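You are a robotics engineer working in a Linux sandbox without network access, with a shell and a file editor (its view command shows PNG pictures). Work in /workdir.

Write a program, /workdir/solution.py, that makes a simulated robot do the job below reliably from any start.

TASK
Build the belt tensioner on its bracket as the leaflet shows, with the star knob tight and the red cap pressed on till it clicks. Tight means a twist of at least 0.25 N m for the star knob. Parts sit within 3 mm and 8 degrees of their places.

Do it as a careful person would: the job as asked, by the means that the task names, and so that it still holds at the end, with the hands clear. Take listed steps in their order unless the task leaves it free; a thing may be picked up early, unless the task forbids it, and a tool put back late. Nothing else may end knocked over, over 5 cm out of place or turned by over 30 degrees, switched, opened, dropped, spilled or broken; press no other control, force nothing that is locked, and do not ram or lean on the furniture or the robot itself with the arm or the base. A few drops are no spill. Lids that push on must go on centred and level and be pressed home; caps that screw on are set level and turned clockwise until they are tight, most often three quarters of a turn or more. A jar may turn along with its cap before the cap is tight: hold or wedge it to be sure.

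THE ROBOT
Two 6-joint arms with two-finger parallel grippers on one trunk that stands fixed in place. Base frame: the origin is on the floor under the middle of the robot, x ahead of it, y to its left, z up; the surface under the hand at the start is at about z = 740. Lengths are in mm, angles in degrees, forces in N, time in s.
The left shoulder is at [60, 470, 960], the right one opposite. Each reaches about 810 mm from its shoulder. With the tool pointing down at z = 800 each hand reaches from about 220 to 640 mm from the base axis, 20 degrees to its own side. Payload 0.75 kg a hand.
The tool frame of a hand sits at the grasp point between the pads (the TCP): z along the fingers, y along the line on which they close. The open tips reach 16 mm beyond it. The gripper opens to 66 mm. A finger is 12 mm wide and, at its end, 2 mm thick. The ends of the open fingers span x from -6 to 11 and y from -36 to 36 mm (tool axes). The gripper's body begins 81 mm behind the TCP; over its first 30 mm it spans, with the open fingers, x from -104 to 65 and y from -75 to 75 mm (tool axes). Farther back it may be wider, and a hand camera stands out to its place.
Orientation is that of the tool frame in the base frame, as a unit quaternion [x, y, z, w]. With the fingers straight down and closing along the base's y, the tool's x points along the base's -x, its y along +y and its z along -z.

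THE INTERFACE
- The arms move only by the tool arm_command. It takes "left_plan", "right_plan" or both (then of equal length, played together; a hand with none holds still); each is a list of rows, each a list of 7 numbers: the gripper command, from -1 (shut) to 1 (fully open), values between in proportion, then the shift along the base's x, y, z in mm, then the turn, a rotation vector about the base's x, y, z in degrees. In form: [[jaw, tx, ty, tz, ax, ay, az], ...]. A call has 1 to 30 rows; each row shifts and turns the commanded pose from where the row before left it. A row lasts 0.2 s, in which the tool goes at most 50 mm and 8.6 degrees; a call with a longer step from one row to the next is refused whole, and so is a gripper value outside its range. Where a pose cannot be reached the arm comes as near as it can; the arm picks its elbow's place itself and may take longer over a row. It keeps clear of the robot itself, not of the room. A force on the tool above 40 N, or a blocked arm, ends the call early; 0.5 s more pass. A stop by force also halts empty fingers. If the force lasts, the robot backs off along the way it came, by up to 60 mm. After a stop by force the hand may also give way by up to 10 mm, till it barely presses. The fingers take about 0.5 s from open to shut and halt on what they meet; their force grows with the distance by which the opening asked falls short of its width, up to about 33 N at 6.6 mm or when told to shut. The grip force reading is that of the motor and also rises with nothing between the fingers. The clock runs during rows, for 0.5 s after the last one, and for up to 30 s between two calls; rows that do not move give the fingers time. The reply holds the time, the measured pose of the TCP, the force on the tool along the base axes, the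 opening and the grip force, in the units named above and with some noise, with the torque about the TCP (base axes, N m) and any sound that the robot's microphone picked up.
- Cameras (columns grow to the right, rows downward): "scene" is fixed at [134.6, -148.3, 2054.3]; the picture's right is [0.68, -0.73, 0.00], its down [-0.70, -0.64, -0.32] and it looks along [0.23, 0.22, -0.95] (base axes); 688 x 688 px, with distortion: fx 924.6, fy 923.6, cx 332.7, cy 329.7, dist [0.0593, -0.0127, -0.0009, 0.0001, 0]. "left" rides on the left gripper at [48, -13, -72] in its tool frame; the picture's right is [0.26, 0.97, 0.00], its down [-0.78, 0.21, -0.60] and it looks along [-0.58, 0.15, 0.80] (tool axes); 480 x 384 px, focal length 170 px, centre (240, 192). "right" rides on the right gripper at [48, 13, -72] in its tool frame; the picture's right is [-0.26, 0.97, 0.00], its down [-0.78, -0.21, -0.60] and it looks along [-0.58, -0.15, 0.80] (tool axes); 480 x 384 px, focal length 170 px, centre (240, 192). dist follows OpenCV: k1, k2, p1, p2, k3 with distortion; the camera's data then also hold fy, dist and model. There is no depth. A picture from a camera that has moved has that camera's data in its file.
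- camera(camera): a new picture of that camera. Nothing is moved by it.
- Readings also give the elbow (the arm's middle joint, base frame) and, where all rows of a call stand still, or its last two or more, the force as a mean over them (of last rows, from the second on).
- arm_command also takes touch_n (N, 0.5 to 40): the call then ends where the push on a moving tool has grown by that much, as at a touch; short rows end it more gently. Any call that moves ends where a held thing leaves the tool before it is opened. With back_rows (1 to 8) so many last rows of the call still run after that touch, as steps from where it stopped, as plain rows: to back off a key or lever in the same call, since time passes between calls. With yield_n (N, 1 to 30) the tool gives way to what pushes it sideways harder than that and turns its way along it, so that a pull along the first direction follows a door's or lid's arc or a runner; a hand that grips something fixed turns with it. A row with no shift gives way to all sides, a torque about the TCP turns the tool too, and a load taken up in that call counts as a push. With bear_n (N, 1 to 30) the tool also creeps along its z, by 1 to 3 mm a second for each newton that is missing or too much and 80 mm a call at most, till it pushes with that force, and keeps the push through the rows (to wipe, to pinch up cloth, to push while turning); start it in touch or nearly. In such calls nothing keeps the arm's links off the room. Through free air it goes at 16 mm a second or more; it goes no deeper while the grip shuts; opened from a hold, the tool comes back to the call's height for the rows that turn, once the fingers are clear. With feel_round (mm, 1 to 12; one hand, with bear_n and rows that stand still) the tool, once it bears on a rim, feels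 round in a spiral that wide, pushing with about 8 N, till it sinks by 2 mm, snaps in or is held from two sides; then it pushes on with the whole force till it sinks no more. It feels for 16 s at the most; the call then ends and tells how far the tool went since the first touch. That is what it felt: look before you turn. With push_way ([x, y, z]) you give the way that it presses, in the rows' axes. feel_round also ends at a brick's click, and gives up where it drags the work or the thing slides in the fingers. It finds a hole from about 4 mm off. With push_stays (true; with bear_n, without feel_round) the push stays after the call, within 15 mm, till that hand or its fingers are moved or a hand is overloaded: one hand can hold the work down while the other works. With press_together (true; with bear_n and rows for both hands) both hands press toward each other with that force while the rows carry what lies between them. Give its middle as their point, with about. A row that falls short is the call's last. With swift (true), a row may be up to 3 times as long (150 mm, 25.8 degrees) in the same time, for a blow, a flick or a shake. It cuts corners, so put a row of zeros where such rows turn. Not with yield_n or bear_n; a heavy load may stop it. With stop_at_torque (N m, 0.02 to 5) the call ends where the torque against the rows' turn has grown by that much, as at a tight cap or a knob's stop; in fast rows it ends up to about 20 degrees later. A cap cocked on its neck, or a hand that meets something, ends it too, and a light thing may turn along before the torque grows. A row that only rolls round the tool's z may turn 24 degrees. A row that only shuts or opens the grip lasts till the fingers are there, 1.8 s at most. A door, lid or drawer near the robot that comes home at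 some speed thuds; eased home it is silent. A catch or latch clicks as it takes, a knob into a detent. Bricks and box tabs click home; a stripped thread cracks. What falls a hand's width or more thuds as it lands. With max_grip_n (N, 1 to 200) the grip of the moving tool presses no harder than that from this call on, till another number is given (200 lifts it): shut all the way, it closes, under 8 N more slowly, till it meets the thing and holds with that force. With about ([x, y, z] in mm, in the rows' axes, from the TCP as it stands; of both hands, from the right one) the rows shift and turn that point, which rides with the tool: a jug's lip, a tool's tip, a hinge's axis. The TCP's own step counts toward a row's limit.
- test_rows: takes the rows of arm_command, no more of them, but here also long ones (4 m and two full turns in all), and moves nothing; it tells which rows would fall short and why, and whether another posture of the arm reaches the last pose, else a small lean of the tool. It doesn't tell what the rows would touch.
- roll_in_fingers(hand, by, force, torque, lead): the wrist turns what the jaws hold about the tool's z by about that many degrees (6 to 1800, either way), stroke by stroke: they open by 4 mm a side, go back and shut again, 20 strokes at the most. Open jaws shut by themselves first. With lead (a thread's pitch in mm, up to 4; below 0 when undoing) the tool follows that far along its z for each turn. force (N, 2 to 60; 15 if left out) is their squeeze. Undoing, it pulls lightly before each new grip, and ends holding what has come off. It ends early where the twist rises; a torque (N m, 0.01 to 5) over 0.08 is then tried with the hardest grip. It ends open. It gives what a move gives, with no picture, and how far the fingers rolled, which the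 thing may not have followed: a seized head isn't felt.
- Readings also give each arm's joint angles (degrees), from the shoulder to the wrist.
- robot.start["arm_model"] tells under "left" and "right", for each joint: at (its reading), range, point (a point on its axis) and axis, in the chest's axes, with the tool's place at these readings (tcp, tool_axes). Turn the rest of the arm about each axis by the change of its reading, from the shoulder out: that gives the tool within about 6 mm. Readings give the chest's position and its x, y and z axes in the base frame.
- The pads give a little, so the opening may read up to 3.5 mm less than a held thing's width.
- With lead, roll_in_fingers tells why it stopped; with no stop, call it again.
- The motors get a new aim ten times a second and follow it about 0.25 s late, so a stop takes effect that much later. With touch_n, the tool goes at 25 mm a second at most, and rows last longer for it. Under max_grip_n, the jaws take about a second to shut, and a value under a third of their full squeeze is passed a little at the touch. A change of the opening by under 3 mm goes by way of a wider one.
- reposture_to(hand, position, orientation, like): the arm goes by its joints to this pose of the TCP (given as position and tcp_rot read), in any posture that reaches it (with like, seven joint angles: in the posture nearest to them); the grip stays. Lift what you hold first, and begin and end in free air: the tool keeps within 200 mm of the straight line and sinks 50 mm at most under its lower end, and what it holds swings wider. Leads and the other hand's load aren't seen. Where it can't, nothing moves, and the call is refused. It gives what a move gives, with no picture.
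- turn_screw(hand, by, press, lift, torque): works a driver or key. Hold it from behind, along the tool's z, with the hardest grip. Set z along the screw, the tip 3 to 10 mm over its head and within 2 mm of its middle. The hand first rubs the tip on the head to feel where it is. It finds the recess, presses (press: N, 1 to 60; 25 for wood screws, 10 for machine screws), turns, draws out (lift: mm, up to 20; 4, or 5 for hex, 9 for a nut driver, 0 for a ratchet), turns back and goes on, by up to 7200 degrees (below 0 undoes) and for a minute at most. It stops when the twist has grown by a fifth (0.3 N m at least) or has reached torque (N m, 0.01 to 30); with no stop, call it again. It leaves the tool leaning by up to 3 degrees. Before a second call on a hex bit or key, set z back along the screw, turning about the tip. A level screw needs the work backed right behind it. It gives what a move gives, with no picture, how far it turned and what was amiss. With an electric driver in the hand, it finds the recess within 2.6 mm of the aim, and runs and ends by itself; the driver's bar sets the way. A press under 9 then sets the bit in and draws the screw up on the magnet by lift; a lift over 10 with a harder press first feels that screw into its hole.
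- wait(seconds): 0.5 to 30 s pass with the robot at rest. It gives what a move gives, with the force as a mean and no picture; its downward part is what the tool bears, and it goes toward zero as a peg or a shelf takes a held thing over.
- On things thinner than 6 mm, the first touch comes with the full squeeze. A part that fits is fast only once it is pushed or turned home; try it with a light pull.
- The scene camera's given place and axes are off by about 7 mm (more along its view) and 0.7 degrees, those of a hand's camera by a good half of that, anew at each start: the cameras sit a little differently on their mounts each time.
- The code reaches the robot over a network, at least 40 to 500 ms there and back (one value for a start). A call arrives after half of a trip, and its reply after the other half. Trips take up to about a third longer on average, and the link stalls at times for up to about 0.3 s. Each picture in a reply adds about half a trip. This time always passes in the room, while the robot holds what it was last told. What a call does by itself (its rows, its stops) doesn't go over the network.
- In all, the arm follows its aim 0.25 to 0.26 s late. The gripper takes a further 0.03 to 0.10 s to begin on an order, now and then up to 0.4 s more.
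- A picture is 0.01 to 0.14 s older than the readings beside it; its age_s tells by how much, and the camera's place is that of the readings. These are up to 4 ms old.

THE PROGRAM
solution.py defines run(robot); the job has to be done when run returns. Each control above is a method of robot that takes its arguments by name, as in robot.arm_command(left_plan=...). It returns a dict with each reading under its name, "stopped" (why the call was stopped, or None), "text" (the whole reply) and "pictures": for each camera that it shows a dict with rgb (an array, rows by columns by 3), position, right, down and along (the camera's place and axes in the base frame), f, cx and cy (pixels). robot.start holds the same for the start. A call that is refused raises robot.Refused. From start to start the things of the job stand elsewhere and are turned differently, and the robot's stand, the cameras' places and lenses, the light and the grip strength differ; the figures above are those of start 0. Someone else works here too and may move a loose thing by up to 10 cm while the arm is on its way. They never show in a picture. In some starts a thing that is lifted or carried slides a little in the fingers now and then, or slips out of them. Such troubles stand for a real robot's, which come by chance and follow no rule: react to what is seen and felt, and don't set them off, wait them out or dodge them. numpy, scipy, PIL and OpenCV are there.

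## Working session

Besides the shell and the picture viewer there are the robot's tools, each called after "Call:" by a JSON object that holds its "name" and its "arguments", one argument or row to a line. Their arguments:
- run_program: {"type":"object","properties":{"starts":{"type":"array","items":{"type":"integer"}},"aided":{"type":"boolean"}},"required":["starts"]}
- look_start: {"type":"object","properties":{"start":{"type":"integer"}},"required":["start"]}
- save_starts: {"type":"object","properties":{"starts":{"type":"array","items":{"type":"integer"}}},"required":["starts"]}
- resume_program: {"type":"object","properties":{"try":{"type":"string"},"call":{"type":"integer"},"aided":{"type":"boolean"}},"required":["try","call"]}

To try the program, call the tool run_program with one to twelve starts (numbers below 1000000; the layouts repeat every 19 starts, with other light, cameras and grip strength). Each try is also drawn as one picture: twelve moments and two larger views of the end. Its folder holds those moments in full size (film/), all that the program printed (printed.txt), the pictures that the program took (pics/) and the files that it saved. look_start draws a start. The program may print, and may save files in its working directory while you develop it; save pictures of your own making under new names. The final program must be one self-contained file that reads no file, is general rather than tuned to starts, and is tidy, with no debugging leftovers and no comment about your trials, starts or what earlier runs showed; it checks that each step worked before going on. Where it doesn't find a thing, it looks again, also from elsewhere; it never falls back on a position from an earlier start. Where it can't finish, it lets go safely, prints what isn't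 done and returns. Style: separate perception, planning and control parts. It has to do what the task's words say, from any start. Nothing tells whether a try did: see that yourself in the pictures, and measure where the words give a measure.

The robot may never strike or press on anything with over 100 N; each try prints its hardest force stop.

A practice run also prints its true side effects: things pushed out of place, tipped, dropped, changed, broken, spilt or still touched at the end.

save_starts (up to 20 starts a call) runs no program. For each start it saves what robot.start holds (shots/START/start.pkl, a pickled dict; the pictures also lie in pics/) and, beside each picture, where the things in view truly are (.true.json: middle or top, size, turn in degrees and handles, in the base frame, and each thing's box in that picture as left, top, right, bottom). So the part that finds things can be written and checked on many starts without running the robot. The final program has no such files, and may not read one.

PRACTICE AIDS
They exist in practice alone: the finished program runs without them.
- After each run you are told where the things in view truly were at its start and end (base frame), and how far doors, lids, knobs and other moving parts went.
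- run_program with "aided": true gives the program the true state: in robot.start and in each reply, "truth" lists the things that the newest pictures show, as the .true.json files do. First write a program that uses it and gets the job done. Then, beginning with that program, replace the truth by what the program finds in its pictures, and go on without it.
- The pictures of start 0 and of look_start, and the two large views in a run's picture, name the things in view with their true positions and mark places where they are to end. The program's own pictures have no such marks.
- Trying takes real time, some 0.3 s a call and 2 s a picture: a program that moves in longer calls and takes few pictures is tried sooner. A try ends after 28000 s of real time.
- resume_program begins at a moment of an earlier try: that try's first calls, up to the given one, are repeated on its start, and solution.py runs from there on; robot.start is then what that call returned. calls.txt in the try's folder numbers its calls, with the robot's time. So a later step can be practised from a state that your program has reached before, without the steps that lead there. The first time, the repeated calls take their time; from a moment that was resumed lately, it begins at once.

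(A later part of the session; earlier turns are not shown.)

View /workdir/view/scall.png

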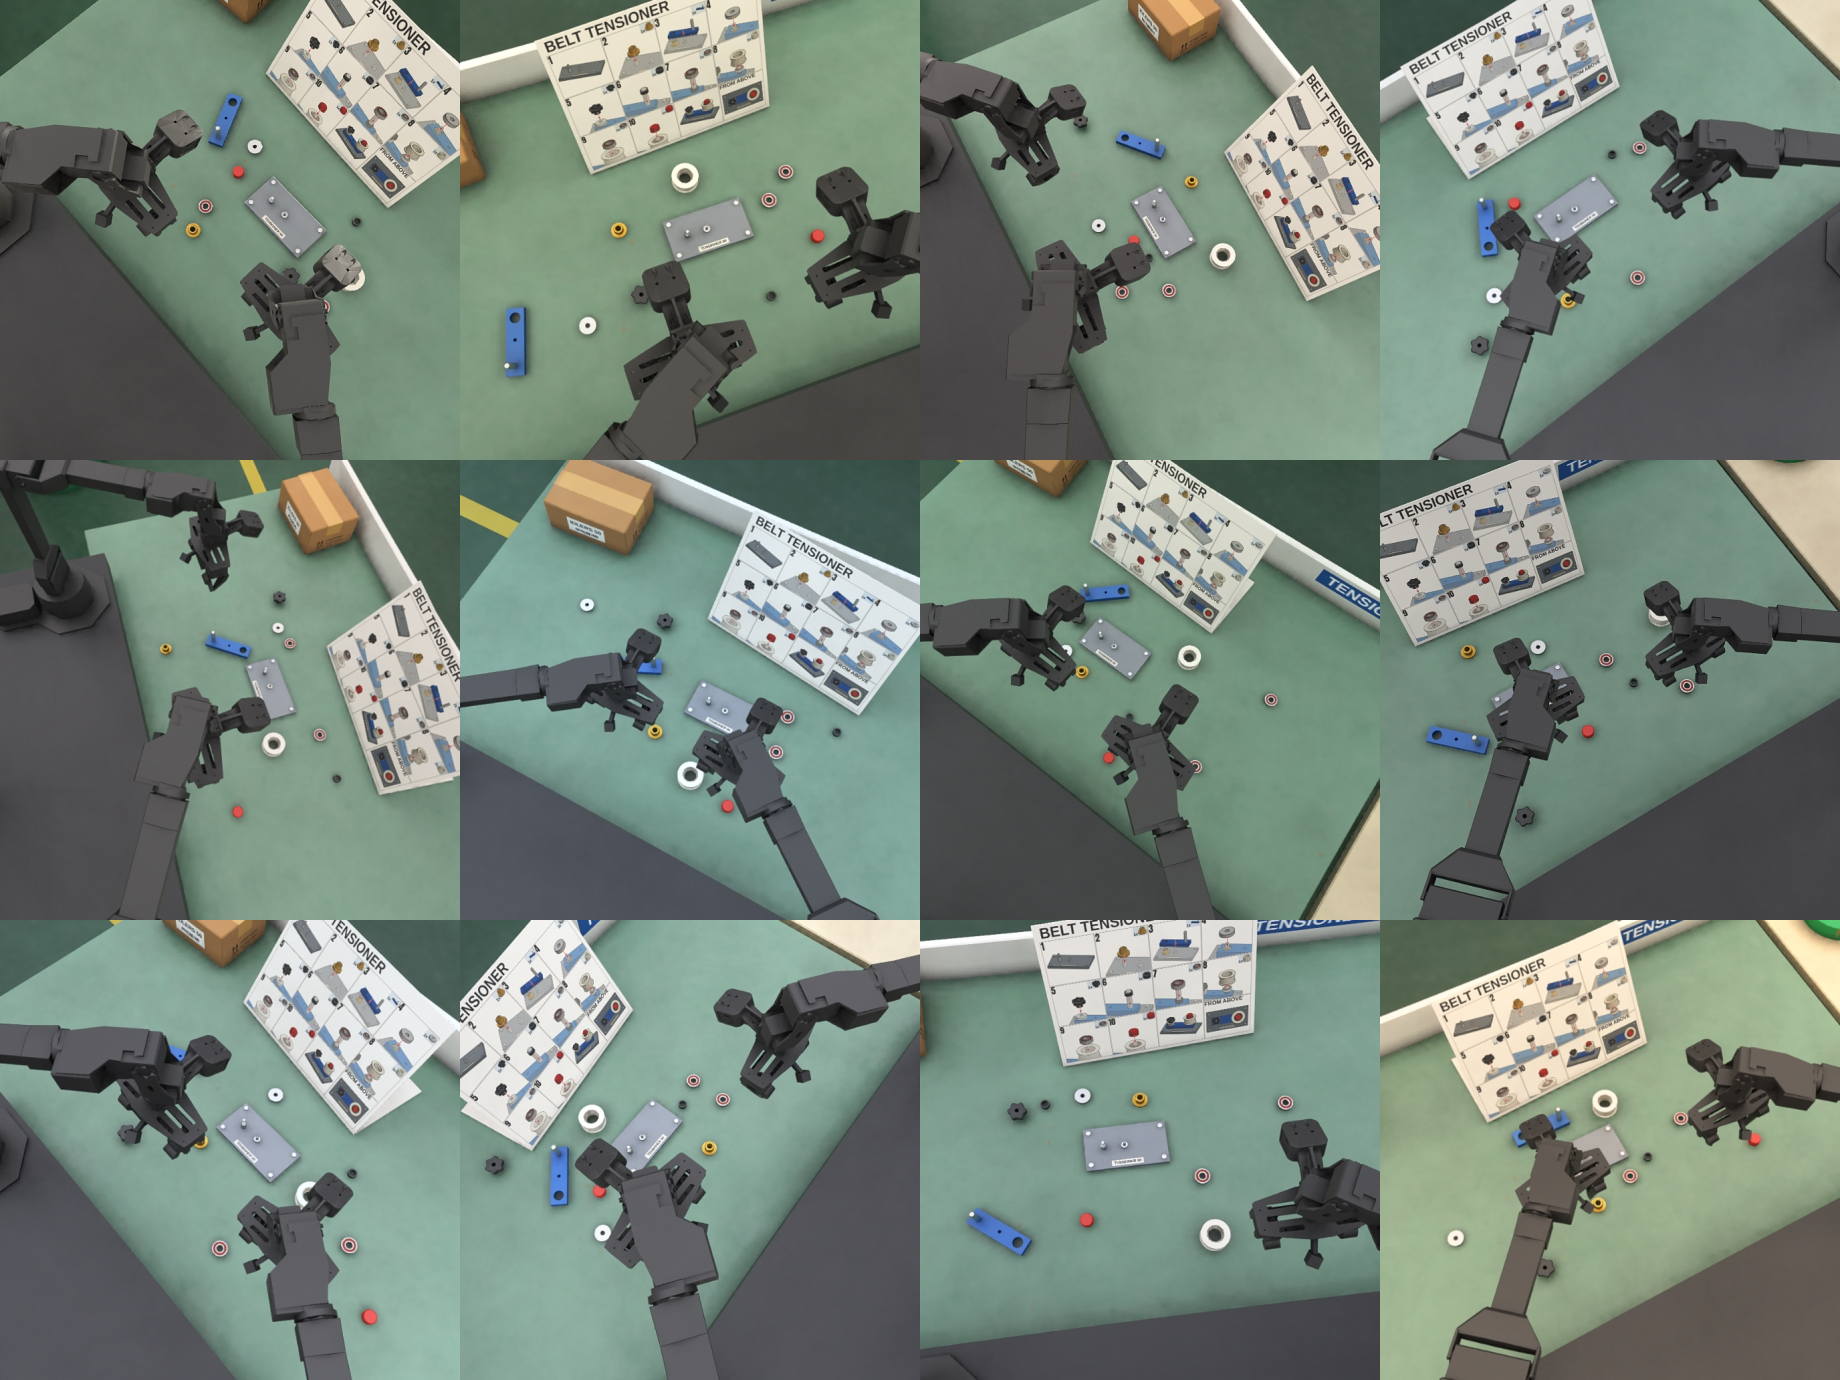

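View /workdir/runs/002_start5/pics/000_scene.png

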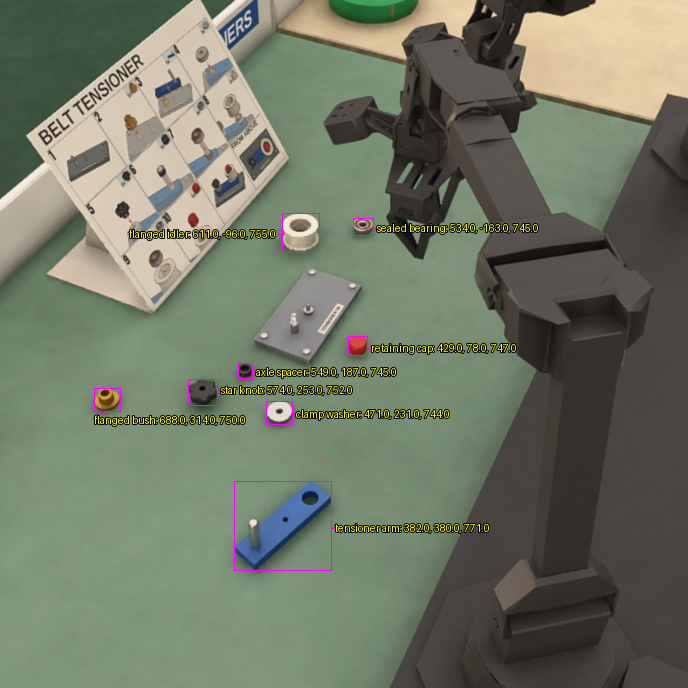

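```bash
cd /workdir; mkdir -p dev; cat > dev/probe_lib.py <<'EOF'
import numpy as np, pickle, time
from scipy.spatial.transform import Rotation as Rot
DOWN=np.array([[-1.,0,0],[0,1,0],[0,0,-1]])
def Rz(a): return Rot.from_euler('z',a,degrees=True).as_matrix()
def Ry(a): return Rot.from_euler('y',a,degrees=True).as_matrix()
def Rx(a): return Rot.from_euler('x',a,degrees=True).as_matrix()
class B:
    def __init__(s,robot):
        s.r=robot; s.last=robot.start; s.log=[]; s.jaw={'left':1.,'right':1.}
    def pose(s,h):
        return np.array(s.last[h+'_position']),Rot.from_quat(s.last[h+'_tcp_rot']).as_matrix()
    def call(s,name,tag='',**k):
        t=time.time(); o=getattr(s.r,name)(**k)
        s.log.append((name,tag,k,o))
        if 'left_position' in o: s.last=o
        s.dt=time.time()-t
        return o
    def rows(s,h,p,R,step=40,hold=0):
        p0,R0=s.pose(h); d=np.array(p)-p0; w=Rot.from_matrix(R@R0.T).as_rotvec(degrees=True)
        n=int(max(1,np.ceil(np.linalg.norm(d)/step),np.ceil(np.linalg.norm(w)/8)))
        return [[s.jaw[h],*(d/n),*(w/n)]]*n+[[s.jaw[h],0,0,0,0,0,0]]*hold
    def go(s,h,p,R,step=40,hold=0,**k):
        rows=s.rows(h,p,R,step,hold)
        while rows:
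            o=s.call('arm_command',**{h+'_plan':[list(map(float,r)) for r in rows[:30]]},**k); rows=rows[30:]
        p1,R1=s.pose(h)
        print(h,'aim',np.round(p,1),'err',np.round(p1-p,1),np.round(Rot.from_matrix(R1@R.T).as_rotvec(degrees=True),2),'F',o[h+'_force'],o['stopped'],'t',o['time_s'],'dt %.2f'%s.dt,list(o['pictures']))
        return o
    def save(s,name='log.pkl'):
        pickle.dump(s.log,open(name,'wb'))
EOF
cat dev/probe_lib.py > solution.py; cat >> solution.py <<'EOF'
def run(robot):
    b=B(robot)
    print([a for a in dir(robot) if not a.startswith('_')])
    o=b.go('right',[300,-400,1000],DOWN)
    print(o['text']); print(o.keys())
    o=b.go('left',[300,400,1000],DOWN)
    o=b.call('camera',camera='scene'); print(o['text'],b.dt); print(o.keys()); print(o.get('truth'))
    for i in range(3):
        o=b.call('arm_command',left_plan=[[1,0,0,0,0,0,0]]); print(o['left_position'],o['left_tcp_rot'])
    for i in range(8):
        o=b.call('arm_command',left_plan=[[1,1,0,0,0,0,0]]); print(o['left_position'],o['left_tcp_rot'],o['left_force'])
    for i in range(8):
        o=b.call('arm_command',left_plan=[[1,-1,0,0,0,0,0]]); print(o['left_position'],o['left_tcp_rot'],o['left_force'])
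    for z in (900,850,810):
        b.go('left',[530,100,z],DOWN)
        b.go('left',[530,100,z],DOWN)
        o=b.call('camera',camera='left')
    print(o['text'],b.dt); print(o.get('truth'))
    o=b.call('camera',camera='scene')
    o=robot.test_rows(left_plan=[[1,400,0,0,0,0,0],[1,-400,0,0,0,0,90],[1,0,0,0,0,0,90],[1,0,0,0,0,0,90]]); print(o)
    b.go('left',[530,100,950],DOWN)
    b.save()
EOF
```

```text
(no output)
```

Call:
{"name": "run_program", "arguments": {
  "starts": [0],
  "aided": true
}}

```text
start 0: the program ran to its end; ended at 36 s after 34 calls; force stops 0; side effects: none; picture: runs/003_start0/film.png
truly, at the start (base frame, mm): flanged bush middle [408.0, 126.0, 750.0], turned 137.0 degrees; tensioner arm middle [625.0, 157.0, 771.0], turned -90.0 degrees; axle spacer middle [456.0, -21.0, 745.0], turned -93.0 degrees; sealed bearing middle [433.0, 35.0, 745.0], turned -161.0 degrees; flanged idler middle [611.0, 4.0, 755.0], turned -109.0 degrees; sealed bearing middle [503.0, -132.0, 745.0], turned 87.0 degrees; star knob middle [336.0, 283.0, 752.0], turned 171.0 degrees; retaining cap middle [383.0, -249.0, 747.0], turned 125.0 degrees
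truly, at the end (base frame, mm): flanged bush middle [408.0, 126.0, 750.0], turned 137.0 degrees; tensioner arm middle [625.0, 157.0, 771.0], turned -90.0 degrees; clamp washer middle [480.0, 419.0, 744.0], turned 0.0 degrees; axle spacer middle [456.0, -21.0, 745.0], turned -93.0 degrees; sealed bearing middle [433.0, 35.0, 745.0], turned -161.0 degrees; flanged idler middle [611.0, 4.0, 755.0], turned -109.0 degrees; sealed bearing middle [503.0, -132.0, 745.0], turned 87.0 degrees; star knob middle [336.0, 283.0, 752.0], turned 171.0 degrees; retaining cap middle [383.0, -249.0, 747.0], turned 125.0 degrees; leaflet middle [800.0, 51.0, 873.0], turned -87.0 degrees
[336.0, 283.0, 752.0], 'size': [37.0, 37.0, 23.0], 'yaw': 171.0, 'tilt': 0, 'foot_top_z': [740.0, 763.0]}, {'name': 'retaining cap', 'centre': [383.0, -249.0, 747.0], 'size': [26.0, 26.0, 15.0], 'yaw': 125.0, 'tilt': 0, 'foot_top_z': [740.0, 755.0]}, {'name': 'leaflet', 'centre': [800.0, 51.0, 873.0], 'size': [420.0, 193.0, 265.0], 'yaw': -87.0, 'tilt': 0, 'foot_top_z': [740.0, 1005.0]}]
{'stopped': None, 'text': 'left hand would fall short: row 1, 2, 3, 4 (row 1: joint 2 at its end (1 is at the shoulder); short by 395.0 mm and 0.0 degrees; no clear posture reaches the last pose from here; it does with the tool turned by [-11.0, -11.0, 1.0] degrees about the base axes)', 'left hand would fall short': 'row 1, 2, 3, 4 (row 1: joint 2 at its end (1 is at the shoulder); short by 395.0 mm and 0.0 degrees; no clear posture reaches the last pose from here; it does with the tool turned by [-11.0, -11.0, 1.0] degrees about the base axes)', 'truth': [{'name': 'flanged bush', 'centre': [408.0, 126.0, 750.0], 'size': [32.0, 32.0, 19.0], 'yaw': 137.0, 'tilt': 0, 'foot_top_z': [740.0, 759.0]}, {'name': 'tensioner arm',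 'centre': [625.0, 157.0, 771.0], 'size': [127.0, 34.0, 63.0], 'yaw': -90.0, 'tilt': 0, 'foot_top_z': [740.0, 803.0]}, {'name': 'clamp washer', 'centre': [480.0, 419.0, 744.0], 'size': [34.0, 34.0, 8.0], 'yaw': 0.0, 'tilt': 0, 'foot_top_z': [740.0, 748.0]}, {'name': 'axle spacer', 'centre': [456.0, -21.0, 745.0], 'size': [19.0, 19.0, 10.0], 'yaw': -93.0, 'tilt': 0, 'foot_top_z': [740.0, 750.0]}, {'name': 'sealed bearing', 'centre': [433.0, 35.0, 745.0], 'size': [32.0, 32.0, 10.0], 'yaw': -161.0, 'tilt': 0, 'foot_top_z': [740.0, 750.0]}, {'name': 'flanged idler', 'centre': [611.0, 4.0, 755.0], 'size': [56.0, 56.0, 30.0], 'yaw': -109.0, 'tilt': 0, 'foot_top_z': [740.0, 770.0]}, {'name': 'sealed bearing', 'centre': [503.0, -132.0, 745.0], 'size': [32.0, 32.0, 10.0], 'yaw': 87.0, 'tilt': 0, 'foot_top_z': [740.0, 750.0]}, {'name': 'star knob', 'centre': [336.0, 283.0, 752.0], 'size': [37.0, 37.0, 23.0], 'yaw': 171.0, 'tilt': 0, 'foot_top_z': [740.0, 763.0]}, {'name': 'retaining cap', 'centre': [383.0, -249.0, 747.0], 'size': [26.0, 26.0, 15.0], 'yaw': 125.0, 'tilt': 0, 'foot_top_z': [740.0, 755.0]}, {'name': 'leaflet', 'centre': [800.0, 51.0, 873.0], 'size': [420.0, 193.0, 265.0], 'yaw': -87.0, 'tilt': 0, 'foot_top_z': [740.0, 1005.0]}], 'pictures': {}}
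left aim [530 100 950] err [  2.7  -3.6 -97.7] [-0.69 -0.92 -0.11] F [-3.8, 3.2, 1.5] None t 36.3 dt 1.11 []
```

```bash
cd /workdir; cut -c1-400 runs/003_start0/printed.txt; ls runs/003_start0 runs/003_start0/*/; head -8 runs/003_start0/calls.txt | cut -c1-200
```

```text
['Refused', 'start']
right aim [ 300 -400 1000] err [3.4 2.1 5.1] [ 0.23  0.23 -0.11] F [4.8, 1.1, 1.6] None t 2.3 dt 1.94 []
time_s: 2.3
left_position: [309.4, 170.2, 1086.7]
left_tcp_rot: [0.001, 1.0, 0.004, -0.004]
left_force: [0.3, -0.1, -0.5]
left_moment: [-0.02, 0.02, -0.02]
left_finger_gap: 65.9
left_gripper_force: 0.0
left_joint angles: [50.2, 6.8, 0.0, 76.4, 0.1, 97.5, 50.1]
left_elbow: [119.5, 396.4, 1252.6]
right_position: [303.4, -397.9, 1005.1]
right_tcp_rot: [0.001, 1.0, 0.002, -0.002]
right_force: [4.8, 1.1, 1.6]
right_moment: [-0.12, 0.2, 0.01]
right_finger_gap: 66.2
right_gripper_force: 0.1
right_joint angles: [16.3, -18.7, 0.0, 119.9, 0.3, 78.9, 16.3]
right_elbow: [21.5, -482.8, 1261.6]
right joints allow a turn about the tool's z of: [160.0, -190.0]
chest position: [0.1, -0.1, 959.9]
chest axes: [[1.0, 0.0, 0.0], [0.0, 1.0, 0.0], [0.0, 0.0, 1.0]]
dict_keys(['stopped', 'text', 'time_s', 'left_position', 'left_tcp_rot', 'left_force', 'left_moment', 'left_finger_gap', 'left_gripper_force', 'left_joint angles', 'left_elbow', 'right_position', 'right_tcp_rot', 'right_force', 'right_moment', 'right_finger_gap', 'right_gripper_force', 'right_joint angles', 'right_elbow', "right joints allow a turn about the tool's z of", 'chest position', 'chest 
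left aim [ 300  400 1000] err [2.5 1.7 1.5] [-0.34  0.46  0.  ] F [5.5, -0.2, 0.9] None t 4.5 dt 1.74 []
taken 1.8564600944519043
dict_keys(['stopped', 'text', 'taken', 'truth', 'pictures'])
[{'name': 'flanged bush', 'centre': [408.0, 126.0, 750.0], 'size': [32.0, 32.0, 19.0], 'yaw': 137.0, 'tilt': 0, 'foot_top_z': [740.0, 759.0]}, {'name': 'tensioner arm', 'centre': [625.0, 157.0, 771.0], 'size': [127.0, 34.0, 63.0], 'yaw': -90.0, 'tilt': 0, 'foot_top_z': [740.0, 803.0]}, {'name': 'clamp washer', 'centre': [480.0, 419.0, 744.0], 'size': [34.0, 34.0, 8.0], 'yaw': 0.0, 'tilt': 0, 'foot
[302.3, 401.7, 1001.1] [0.0, 1.0, -0.003, -0.004]
[302.2, 401.7, 1001.1] [0.0, 1.0, -0.003, -0.004]
[302.1, 401.7, 1001.0] [0.0, 1.0, -0.003, -0.004]
[302.0, 401.7, 1001.0] [0.0, 1.0, -0.003, -0.004] [3.9, -0.8, 1.7]
[302.0, 401.8, 1001.0] [0.0, 1.0, -0.003, -0.004] [4.7, -1.0, 0.4]
[302.0, 401.7, 1001.5] [0.0, 1.0, -0.003, -0.004] [2.4, -0.5, 0.2]
[302.0, 401.6, 1001.5] [0.0, 1.0, -0.003, -0.004] [-0.6, -0.3, -0.2]
[302.2, 401.6, 1001.7] [0.0, 1.0, -0.003, -0.004] [-2.6, 1.2, -1.6]
[302.8, 402.0, 1002.0] [0.001, 1.0, -0.004, -0.003] [-4.5, 0.1, -1.3]
[303.0, 402.0, 1002.1] [0.0, 1.0, -0.004, -0.003] [-3.7, 1.0, -1.1]
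[304.2, 401.7, 1001.7] [0.0, 1.0, -0.004, -0.004] [-4.1, 1.1, -1.2]
[304.4, 401.7, 1001.9] [0.001, 1.0, -0.004, -0.003] [-2.2, -0.6, -1.4]
[304.4, 401.4, 1001.9] [0.0, 1.0, -0.004, -0.003] [0.3, -0.1, 0.7]
[304.6, 400.7, 1001.8] [0.0, 1.0, -0.004, -0.003] [2.7, -0.7, 0.7]
[304.5, 400.6, 1001.8] [0.0, 1.0, -0.004, -0.003] [3.2, 0.3, 0.7]
[304.1, 400.7, 1001.5] [0.0, 1.0, -0.004, -0.003] [4.7, -1.4, 1.2]
[302.5, 401.3, 1001.2] [0.0, 1.0, -0.004, -0.004] [4.7, -1.0, 1.1]
[302.0, 401.3, 1001.3] [0.0, 1.0, -0.004, -0.003] [4.1, -0.6, 0.0]
[300.8, 400.8, 1001.6] [0.0, 1.0, -0.004, -0.003] [4.7, -1.5, 0.8]
left aim [530 100 900] err [-6.6  6.  -2.4] [0.23 0.11 0.11] F [-3.9, 2.4, 0.9] None t 27.6 dt 2.62 []
left aim [530 100 900] err [-6.5  5.9 -2. ] [0.23 0.   0.11] F [-1.9, 1.3, 0.8] None t 28.6 dt 2.06 []
left aim [530 100 850] err [-0.4  1.2  2.4] [0.11 0.   0.23] F [-2.3, 1.5, 1.7] None t 30.3 dt 1.33 []
left aim [530 100 850] err [-0.4  0.3 -4.2] [ 0.11  0.11 -0.11] F [-7.1, 5.3, -0.3] None t 31.3 dt 0.81 []
left aim [530 100 810] err [-3.4  2.2 -9. ] [ 0.57  0.69 -0.11] F [9.4, -7.6, -0.6] None t 32.8 dt 0.96 []
left aim [530 100 810] err [ 1.2 -1.9  4.6] [-0.46 -0.57 -0.11] F [-7.1, 5.7, -0.6] None t 33.8 dt 1.74 []
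taken 1.1008532047271729
[{'name': 'flanged bush', 'centre': [408.0, 126.0, 750.0], 'size': [32.0, 32.0, 19.0], 'yaw': 137.0, 'tilt': 0, 'foot_top_z': [740.0, 759.0]}, {'name': 'tensioner arm', 'centre': [625.0, 157.0, 771.0], 'size': [127.0, 34.0, 63.0], 'yaw': -90.0, 'tilt': 0, 'foot_top_z': [740.0, 803.0]}, {'name': 'clamp washer', 'centre': [480.0, 419.0, 744.0], 'size': [34.0, 34.0, 8.0], 'yaw': 0.0, 'tilt': 0, 'foot
{'stopped': None, 'text': 'left hand would fall short: row 1, 2, 3, 4 (row 1: joint 2 at its end (1 is at the shoulder); short by 395.0 mm and 0.0 degrees; no clear posture reaches the last pose from here; it does with the tool turned by [-11.0, -11.0, 1.0] degrees about the base axes)', 'left hand would fall short': 'row 1, 2, 3, 4 (row 1: joint 2 at its end (1 is at the shoulder); short by 395.0
left aim [530 100 950] err [  2.7  -3.6 -97.7] [-0.69 -0.92 -0.11] F [-3.8, 3.2, 1.5] None t 36.3 dt 1.11 []
runs/003_start0:
calls.txt
film
film.png
log.pkl
pics
printed.txt
solution.py

runs/003_start0/film/:
00_0s.png
01_5s.png
02_5s.png
03_10s.png
04_15s.png
05_20s.png
06_20s.png
07_28s.png
08_33s.png
09_35s.png
10_35s.png
11_36s.png

runs/003_start0/pics/:
000_left.json
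000_left.png
000_right.json
000_right.png
000_scene.json
000_scene.png
003_scene.json
003_scene.png
029_left.json
029_left.png
032_left.json
032_left.png
036_left.json
036_left.png
037_scene.json
037_scene.png
1 2.3 s arm_command
2 4.5 s arm_command
3 4.8 s camera
4 6.0 s arm_command
5 7.1 s arm_command
6 8.1 s arm_command
7 9.1 s arm_command
8 10.1 s arm_command
```

```bash
cd /workdir; python3 -c "
import pickle,cv2,numpy as np
L=pickle.load(open('runs/003_start0/log.pkl','rb'))
for n,t,k,o in L[-12:]:
    if n=='arm_command': print(np.round(np.sum(k['left_plan'],0),1),o['left_position'],o['left_joint angles'],[ (a,b) for a,b in o.items() if not a.startswith(('left_','right_','chest','text','truth','pict'))])
ims=[cv2.resize(o['pictures']['left']['rgb'][::-1,::-1,::-1],None,fx=2,fy=2,interpolation=cv2.INTER_CUBIC) for n,t,k,o in L if 'left' in o['pictures']]
s=cv2.resize(L[-2][3]['pictures']['scene']['rgb'][:550,:,::-1],(960,768))
cv2.imwrite('view/a.png',np.vstack([np.hstack(ims[:2]),np.hstack([ims[2],s])]))
"
```

```text
[ 1 -1  0  0  0  0  0] [300.8, 400.8, 1001.6] [15.6, -19.2, 0.0, 121.0, 0.6, 78.4, 15.4] [('stopped', None), ('time_s', 24.6), ("left joints allow a turn about the tool's z of", [190.0, -160.0])]
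[ 1.000e+01  2.292e+02 -3.008e+02 -1.016e+02  5.000e-01 -3.000e-01
  0.000e+00] [523.4, 106.0, 897.6] [38.2, 64.1, 0.0, 14.3, -0.1, 101.8, 38.2] [('stopped', None), ('time_s', 27.6), ('left hand out of reach, approached as far as the arm can', 'row 10 (row 10: the arm is stretched; short by 7.0 mm and 0.0 degrees)'), ("left joints allow a turn about the tool's z of", [210.0, -130.0])]
[ 1.   6.6 -6.   2.4 -0.2 -0.1 -0.1] [523.5, 105.9, 898.0] [38.2, 64.4, 0.0, 13.7, -0.1, 102.1, 38.2] [('stopped', None), ('time_s', 28.6), ('left hand out of reach, approached as far as the arm can', 'row 1 (row 1: the arm is stretched; short by 10.0 mm and 0.0 degrees)'), ("left joints allow a turn about the tool's z of", [210.0, -130.0])]
[  2.    6.5  -5.9 -48.   -0.2   0.   -0.1] [529.6, 101.2, 852.4] [38.2, 66.2, 0.0, 18.8, -0.1, 95.0, 38.3] [('stopped', None), ('time_s', 30.3), ("left joints allow a turn about the tool's z of", [210.0, -130.0])]
[ 1.   0.4 -1.2 -2.4 -0.1  0.  -0.2] [529.6, 100.3, 845.8] [38.2, 66.4, 0.0, 19.8, 0.0, 93.9, 38.1] [('stopped', None), ('time_s', 31.3), ("left joints allow a turn about the tool's z of", [210.0, -130.0])]
[  1.    0.4  -0.3 -35.8  -0.1  -0.1   0.1] [526.6, 102.2, 801.0] [38.2, 66.1, 0.0, 28.9, 0.0, 85.9, 38.1] [('stopped', None), ('time_s', 32.8), ("left joints allow a turn about the tool's z of", [210.0, -130.0])]
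[ 1.   3.4 -2.2  9.  -0.6 -0.7  0.1] [531.2, 98.1, 814.6] [38.3, 66.2, 0.0, 26.2, 0.0, 87.0, 38.1] [('stopped', None), ('time_s', 33.8), ("left joints allow a turn about the tool's z of", [210.0, -130.0])]
[ 4.000e+00 -1.200e+00  1.900e+00  1.354e+02  5.000e-01  6.000e-01
  1.000e-01] [532.7, 96.4, 852.3] [38.3, 68.2, 0.0, 14.9, 0.0, 95.8, 38.1] [('stopped', None), ('time_s', 36.3), ('left hand out of reach, approached as far as the arm can', 'row 2 (row 2: joint 2 at its end (1 is at the shoulder); short by 34.0 mm and 0.0 degrees)'), ("left joints allow a turn about the tool's z of", [210.0, -130.0])]
```

View /workdir/view/a.png

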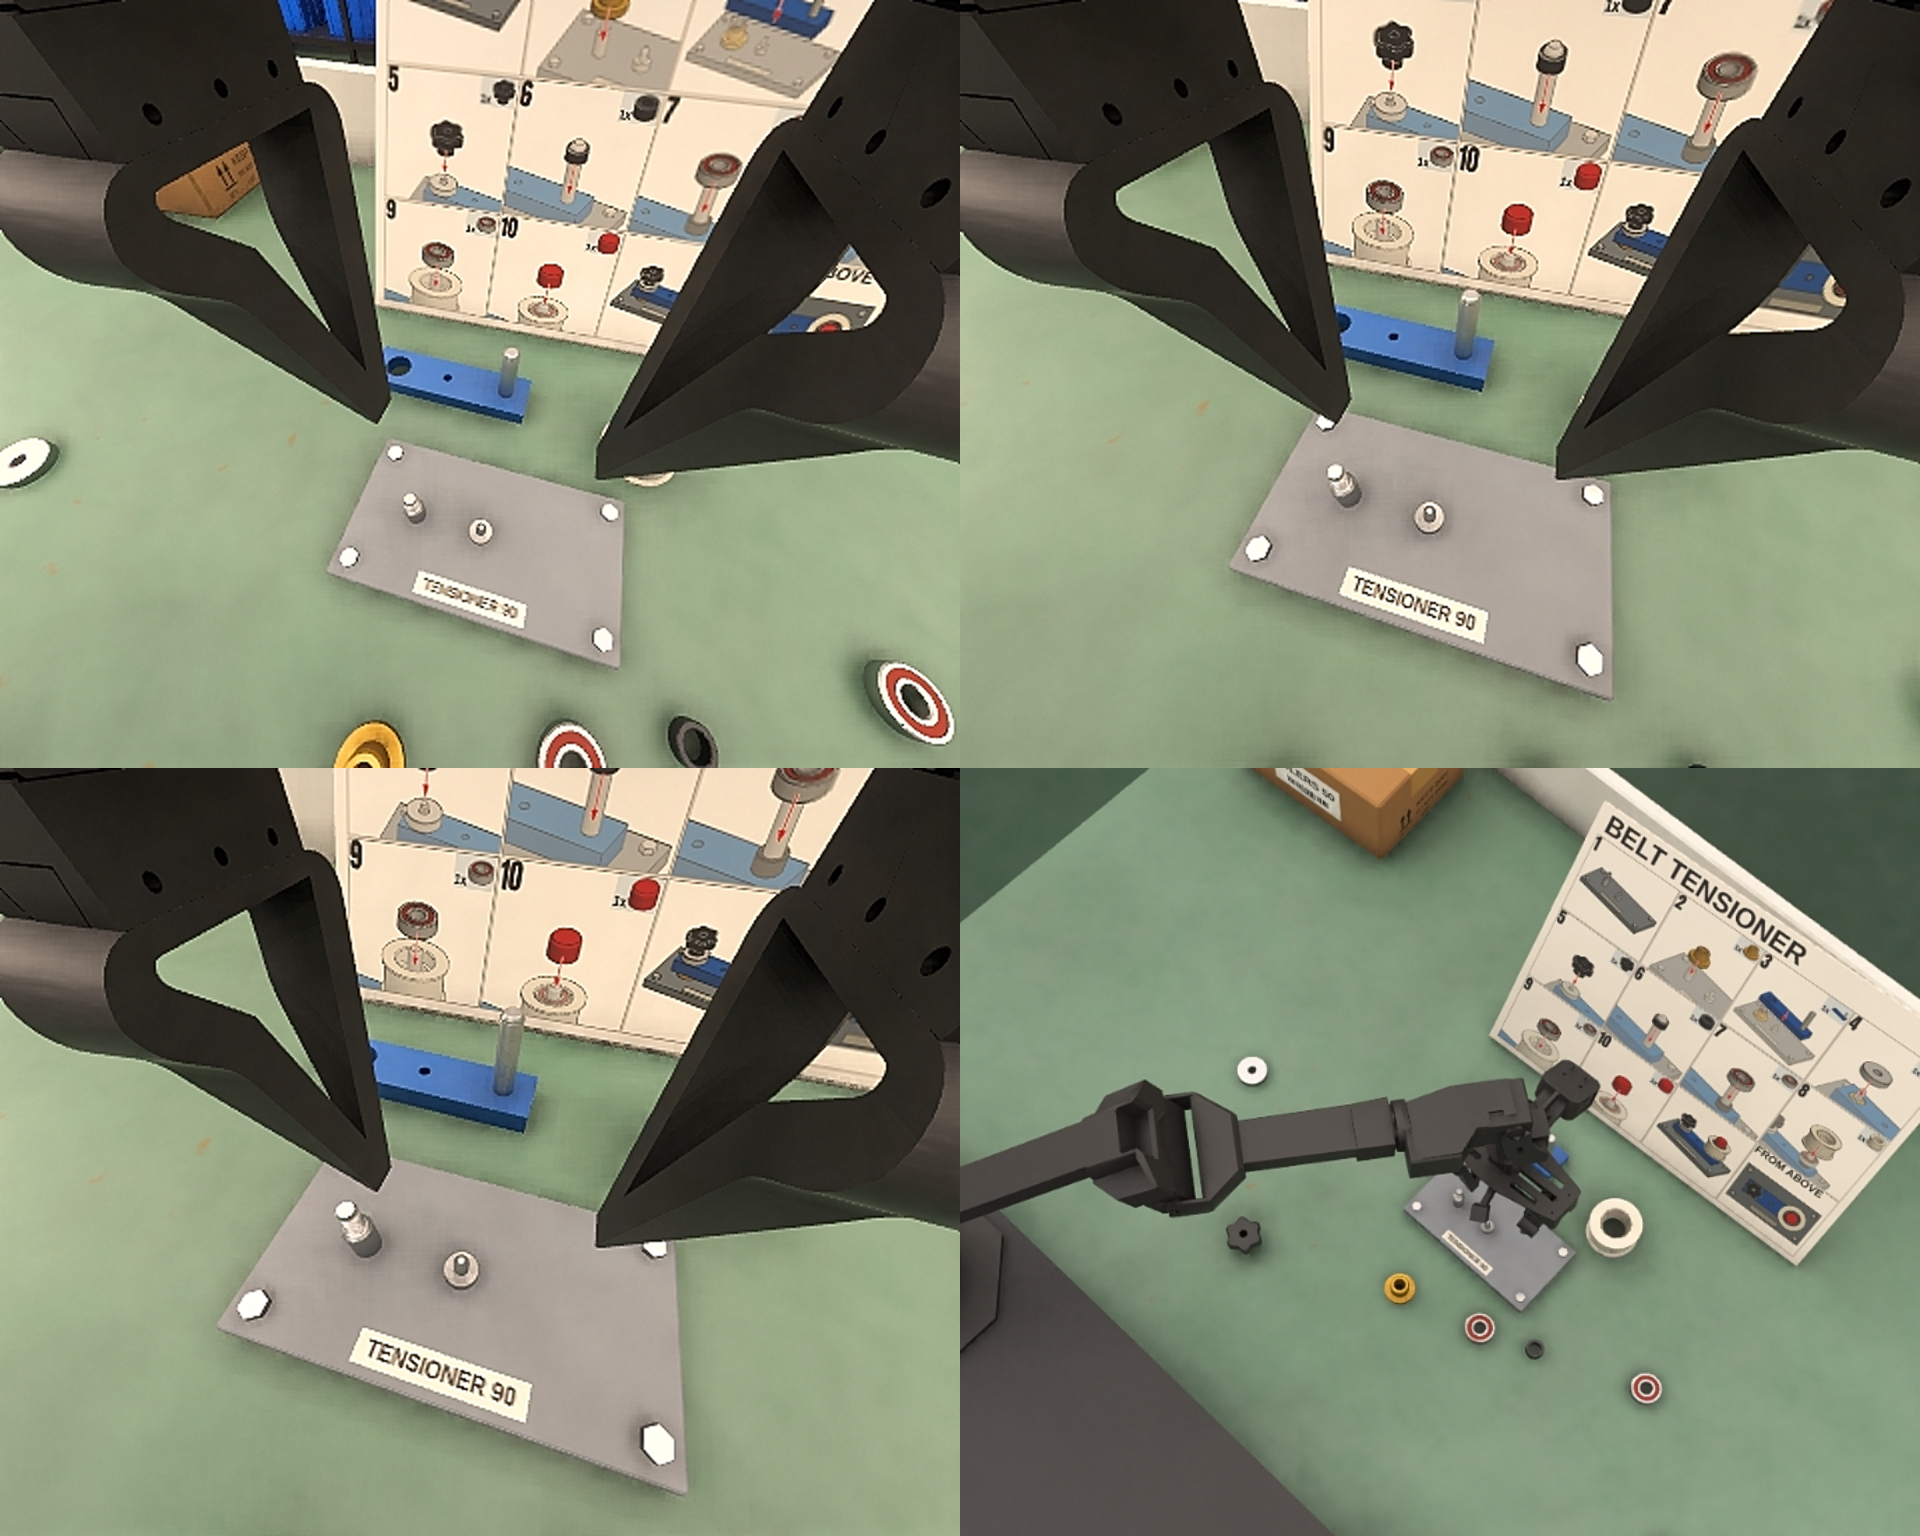

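```bash
cd /workdir; cat > dev/util.py <<'EOF'
import numpy as np, cv2, pickle, json
def proj(p,P):
    P=np.asarray(P,float)-p['position']
    x=P@p['right'];y=P@p['down'];z=P@p['along']; x=x/z;y=y/z
    if 'dist' in p:
        k1,k2,p1,p2,k3=p['dist']; r=x*x+y*y; g=1+k1*r+k2*r*r+k3*r**3
        x,y=x*g+2*p1*x*y+p2*(r+2*x*x),y*g+p1*(r+2*y*y)+2*p2*x*y
    return np.stack([p['f']*x+p['cx'],p.get('fy',p['f'])*y+p['cy']],-1)
def ortho(p,z,x0,x1,y0,y1,s=1):
    X,Y=np.meshgrid(np.arange(x1,x0,-s),np.arange(y1,y0,-s),indexing='ij')
    uv=proj(p,np.stack([X,Y,X*0+z],-1)).astype(np.float32)
    return cv2.remap(p['rgb'],uv[...,0],uv[...,1],cv2.INTER_CUBIC)
def truth(i):
    T={}
    for j in ([i,19] if i%19==0 else [i]):
      for c in ['scene','left','right']:
        for t in json.load(open(f'/workdir/shots/{j%19 if j!=19 else 19}/pics/000_{c}.true.json'))['things']:
            T[(t['name'],tuple(t['centre']))]=t
    return list(T.values())
def grid(ims,n):
    ims=list(ims)
    while len(ims)%n: ims.append(np.zeros_like(ims[0]))
    return np.vstack([np.hstack(ims[i:i+n]) for i in range(0,len(ims),n)])
EOF
python3 -c "
import sys; sys.path.insert(0,'dev')
from util import *
ims=[]
for i in range(20):
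    p=pickle.load(open(f'shots/{i}/start.pkl','rb'))['pictures']['scene']
    im=ortho(p,748,380,660,-200,200)[:,:,::-1].copy()
    for sy in (470,-470):
        for r,c in ((600,(0,0,255)),(650,(0,255,255))): cv2.circle(im,(200-sy,660-60),r,c,1)
    cv2.putText(im,str(i),(5,20),0,.7,(255,255,255),2)
    ims.append(im)
    print(i,' '.join('%s %d/%d'%(t['name'].split()[-1],np.hypot(t['centre'][0]-60,t['centre'][1]-470),np.hypot(t['centre'][0]-60,t['centre'][1]+470)) for t in sorted(truth(i),key=lambda t:t['name'])))
cv2.imwrite('view/a.png',grid(ims,4))
"
```

```text
0 spacer 630/598 washer 423/983 bush 489/690 idler 721/726 cap 788/391 bearing 573/627 bearing 747/557 knob 333/801 arm 645/844
1 spacer 690/447 washer 667/919 bush 391/804 idler 822/627 cap 665/788 bearing 646/557 bearing 455/719 knob 518/919 arm 517/1013
2 spacer 1047/622 washer 529/599 bush 556/839 idler 867/585 cap 580/684 bearing 681/969 bearing 925/557 knob 449/1078 arm 391/690
3 spacer 716/738 washer 604/992 bush 525/867 idler 857/482 cap 742/394 bearing 942/333 bearing 696/344 knob 576/608 arm 507/548
4 spacer 659/489 washer 572/954 bush 342/739 idler 1059/679 cap 882/675 bearing 910/559 bearing 733/416 knob 480/782 arm 572/680
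5 spacer 564/819 washer 475/812 bush 647/1004 idler 789/665 cap 538/660 bearing 790/564 bearing 820/443 knob 557/887 arm 334/908
6 spacer 959/495 washer 658/504 bush 525/678 idler 956/575 cap 700/385 bearing 831/588 bearing 912/395 knob 654/738 arm 405/956
7 spacer 797/658 washer 899/640 bush 473/852 idler 959/419 cap 949/546 bearing 844/415 bearing 704/486 knob 485/555 arm 624/689
8 spacer 780/697 washer 581/861 bush 420/697 idler 767/572 cap 529/804 bearing 446/741 bearing 723/501 knob 643/560 arm 542/933
9 spacer 660/452 washer 422/790 bush 622/788 idler 772/720 cap 817/430 bearing 816/552 bearing 890/569 knob 512/698 arm 381/921
10 spacer 617/596 washer 473/667 bush 681/816 idler 780/653 cap 568/632 bearing 598/506 bearing 692/531 knob 415/959 arm 555/896
11 spacer 846/588 washer 486/785 bush 491/630 idler 904/429 cap 693/759 bearing 591/478 bearing 879/538 knob 381/823 arm 638/808
12 spacer 841/614 washer 580/922 bush 273/798 idler 666/589 cap 709/400 bearing 615/884 bearing 757/678 knob 591/1019 arm 443/823
13 spacer 931/566 washer 557/1004 bush 528/640 idler 593/513 cap 673/421 bearing 787/512 bearing 828/592 knob 661/881 arm 539/806
14 spacer 611/547 washer 466/765 bush 496/696 idler 769/679 cap 576/470 bearing 961/608 bearing 781/409 knob 527/838 arm 619/887
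15 spacer 646/565 washer 678/791 bush 674/940 idler 826/565 cap 505/652 bearing 675/636 bearing 693/450 knob 301/796 arm 474/925
16 spacer 750/707 washer 625/882 bush 438/793 idler 659/643 cap 804/434 bearing 744/556 bearing 502/560 knob 290/858 arm 473/1010
17 spacer 657/632 washer 423/875 bush 550/599 idler 663/835 cap 506/852 bearing 714/601 bearing 667/540 knob 676/1049 arm 578/923
18 spacer 610/925 washer 650/871 bush 693/770 idler 578/492 cap 420/734 bearing 638/568 bearing 875/562 knob 579/962 arm 332/890
19 spacer 630/598 washer 423/983 bush 489/690 idler 721/726 cap 788/391 bearing 573/627 bearing 747/557 knob 333/801 arm 645/844
```

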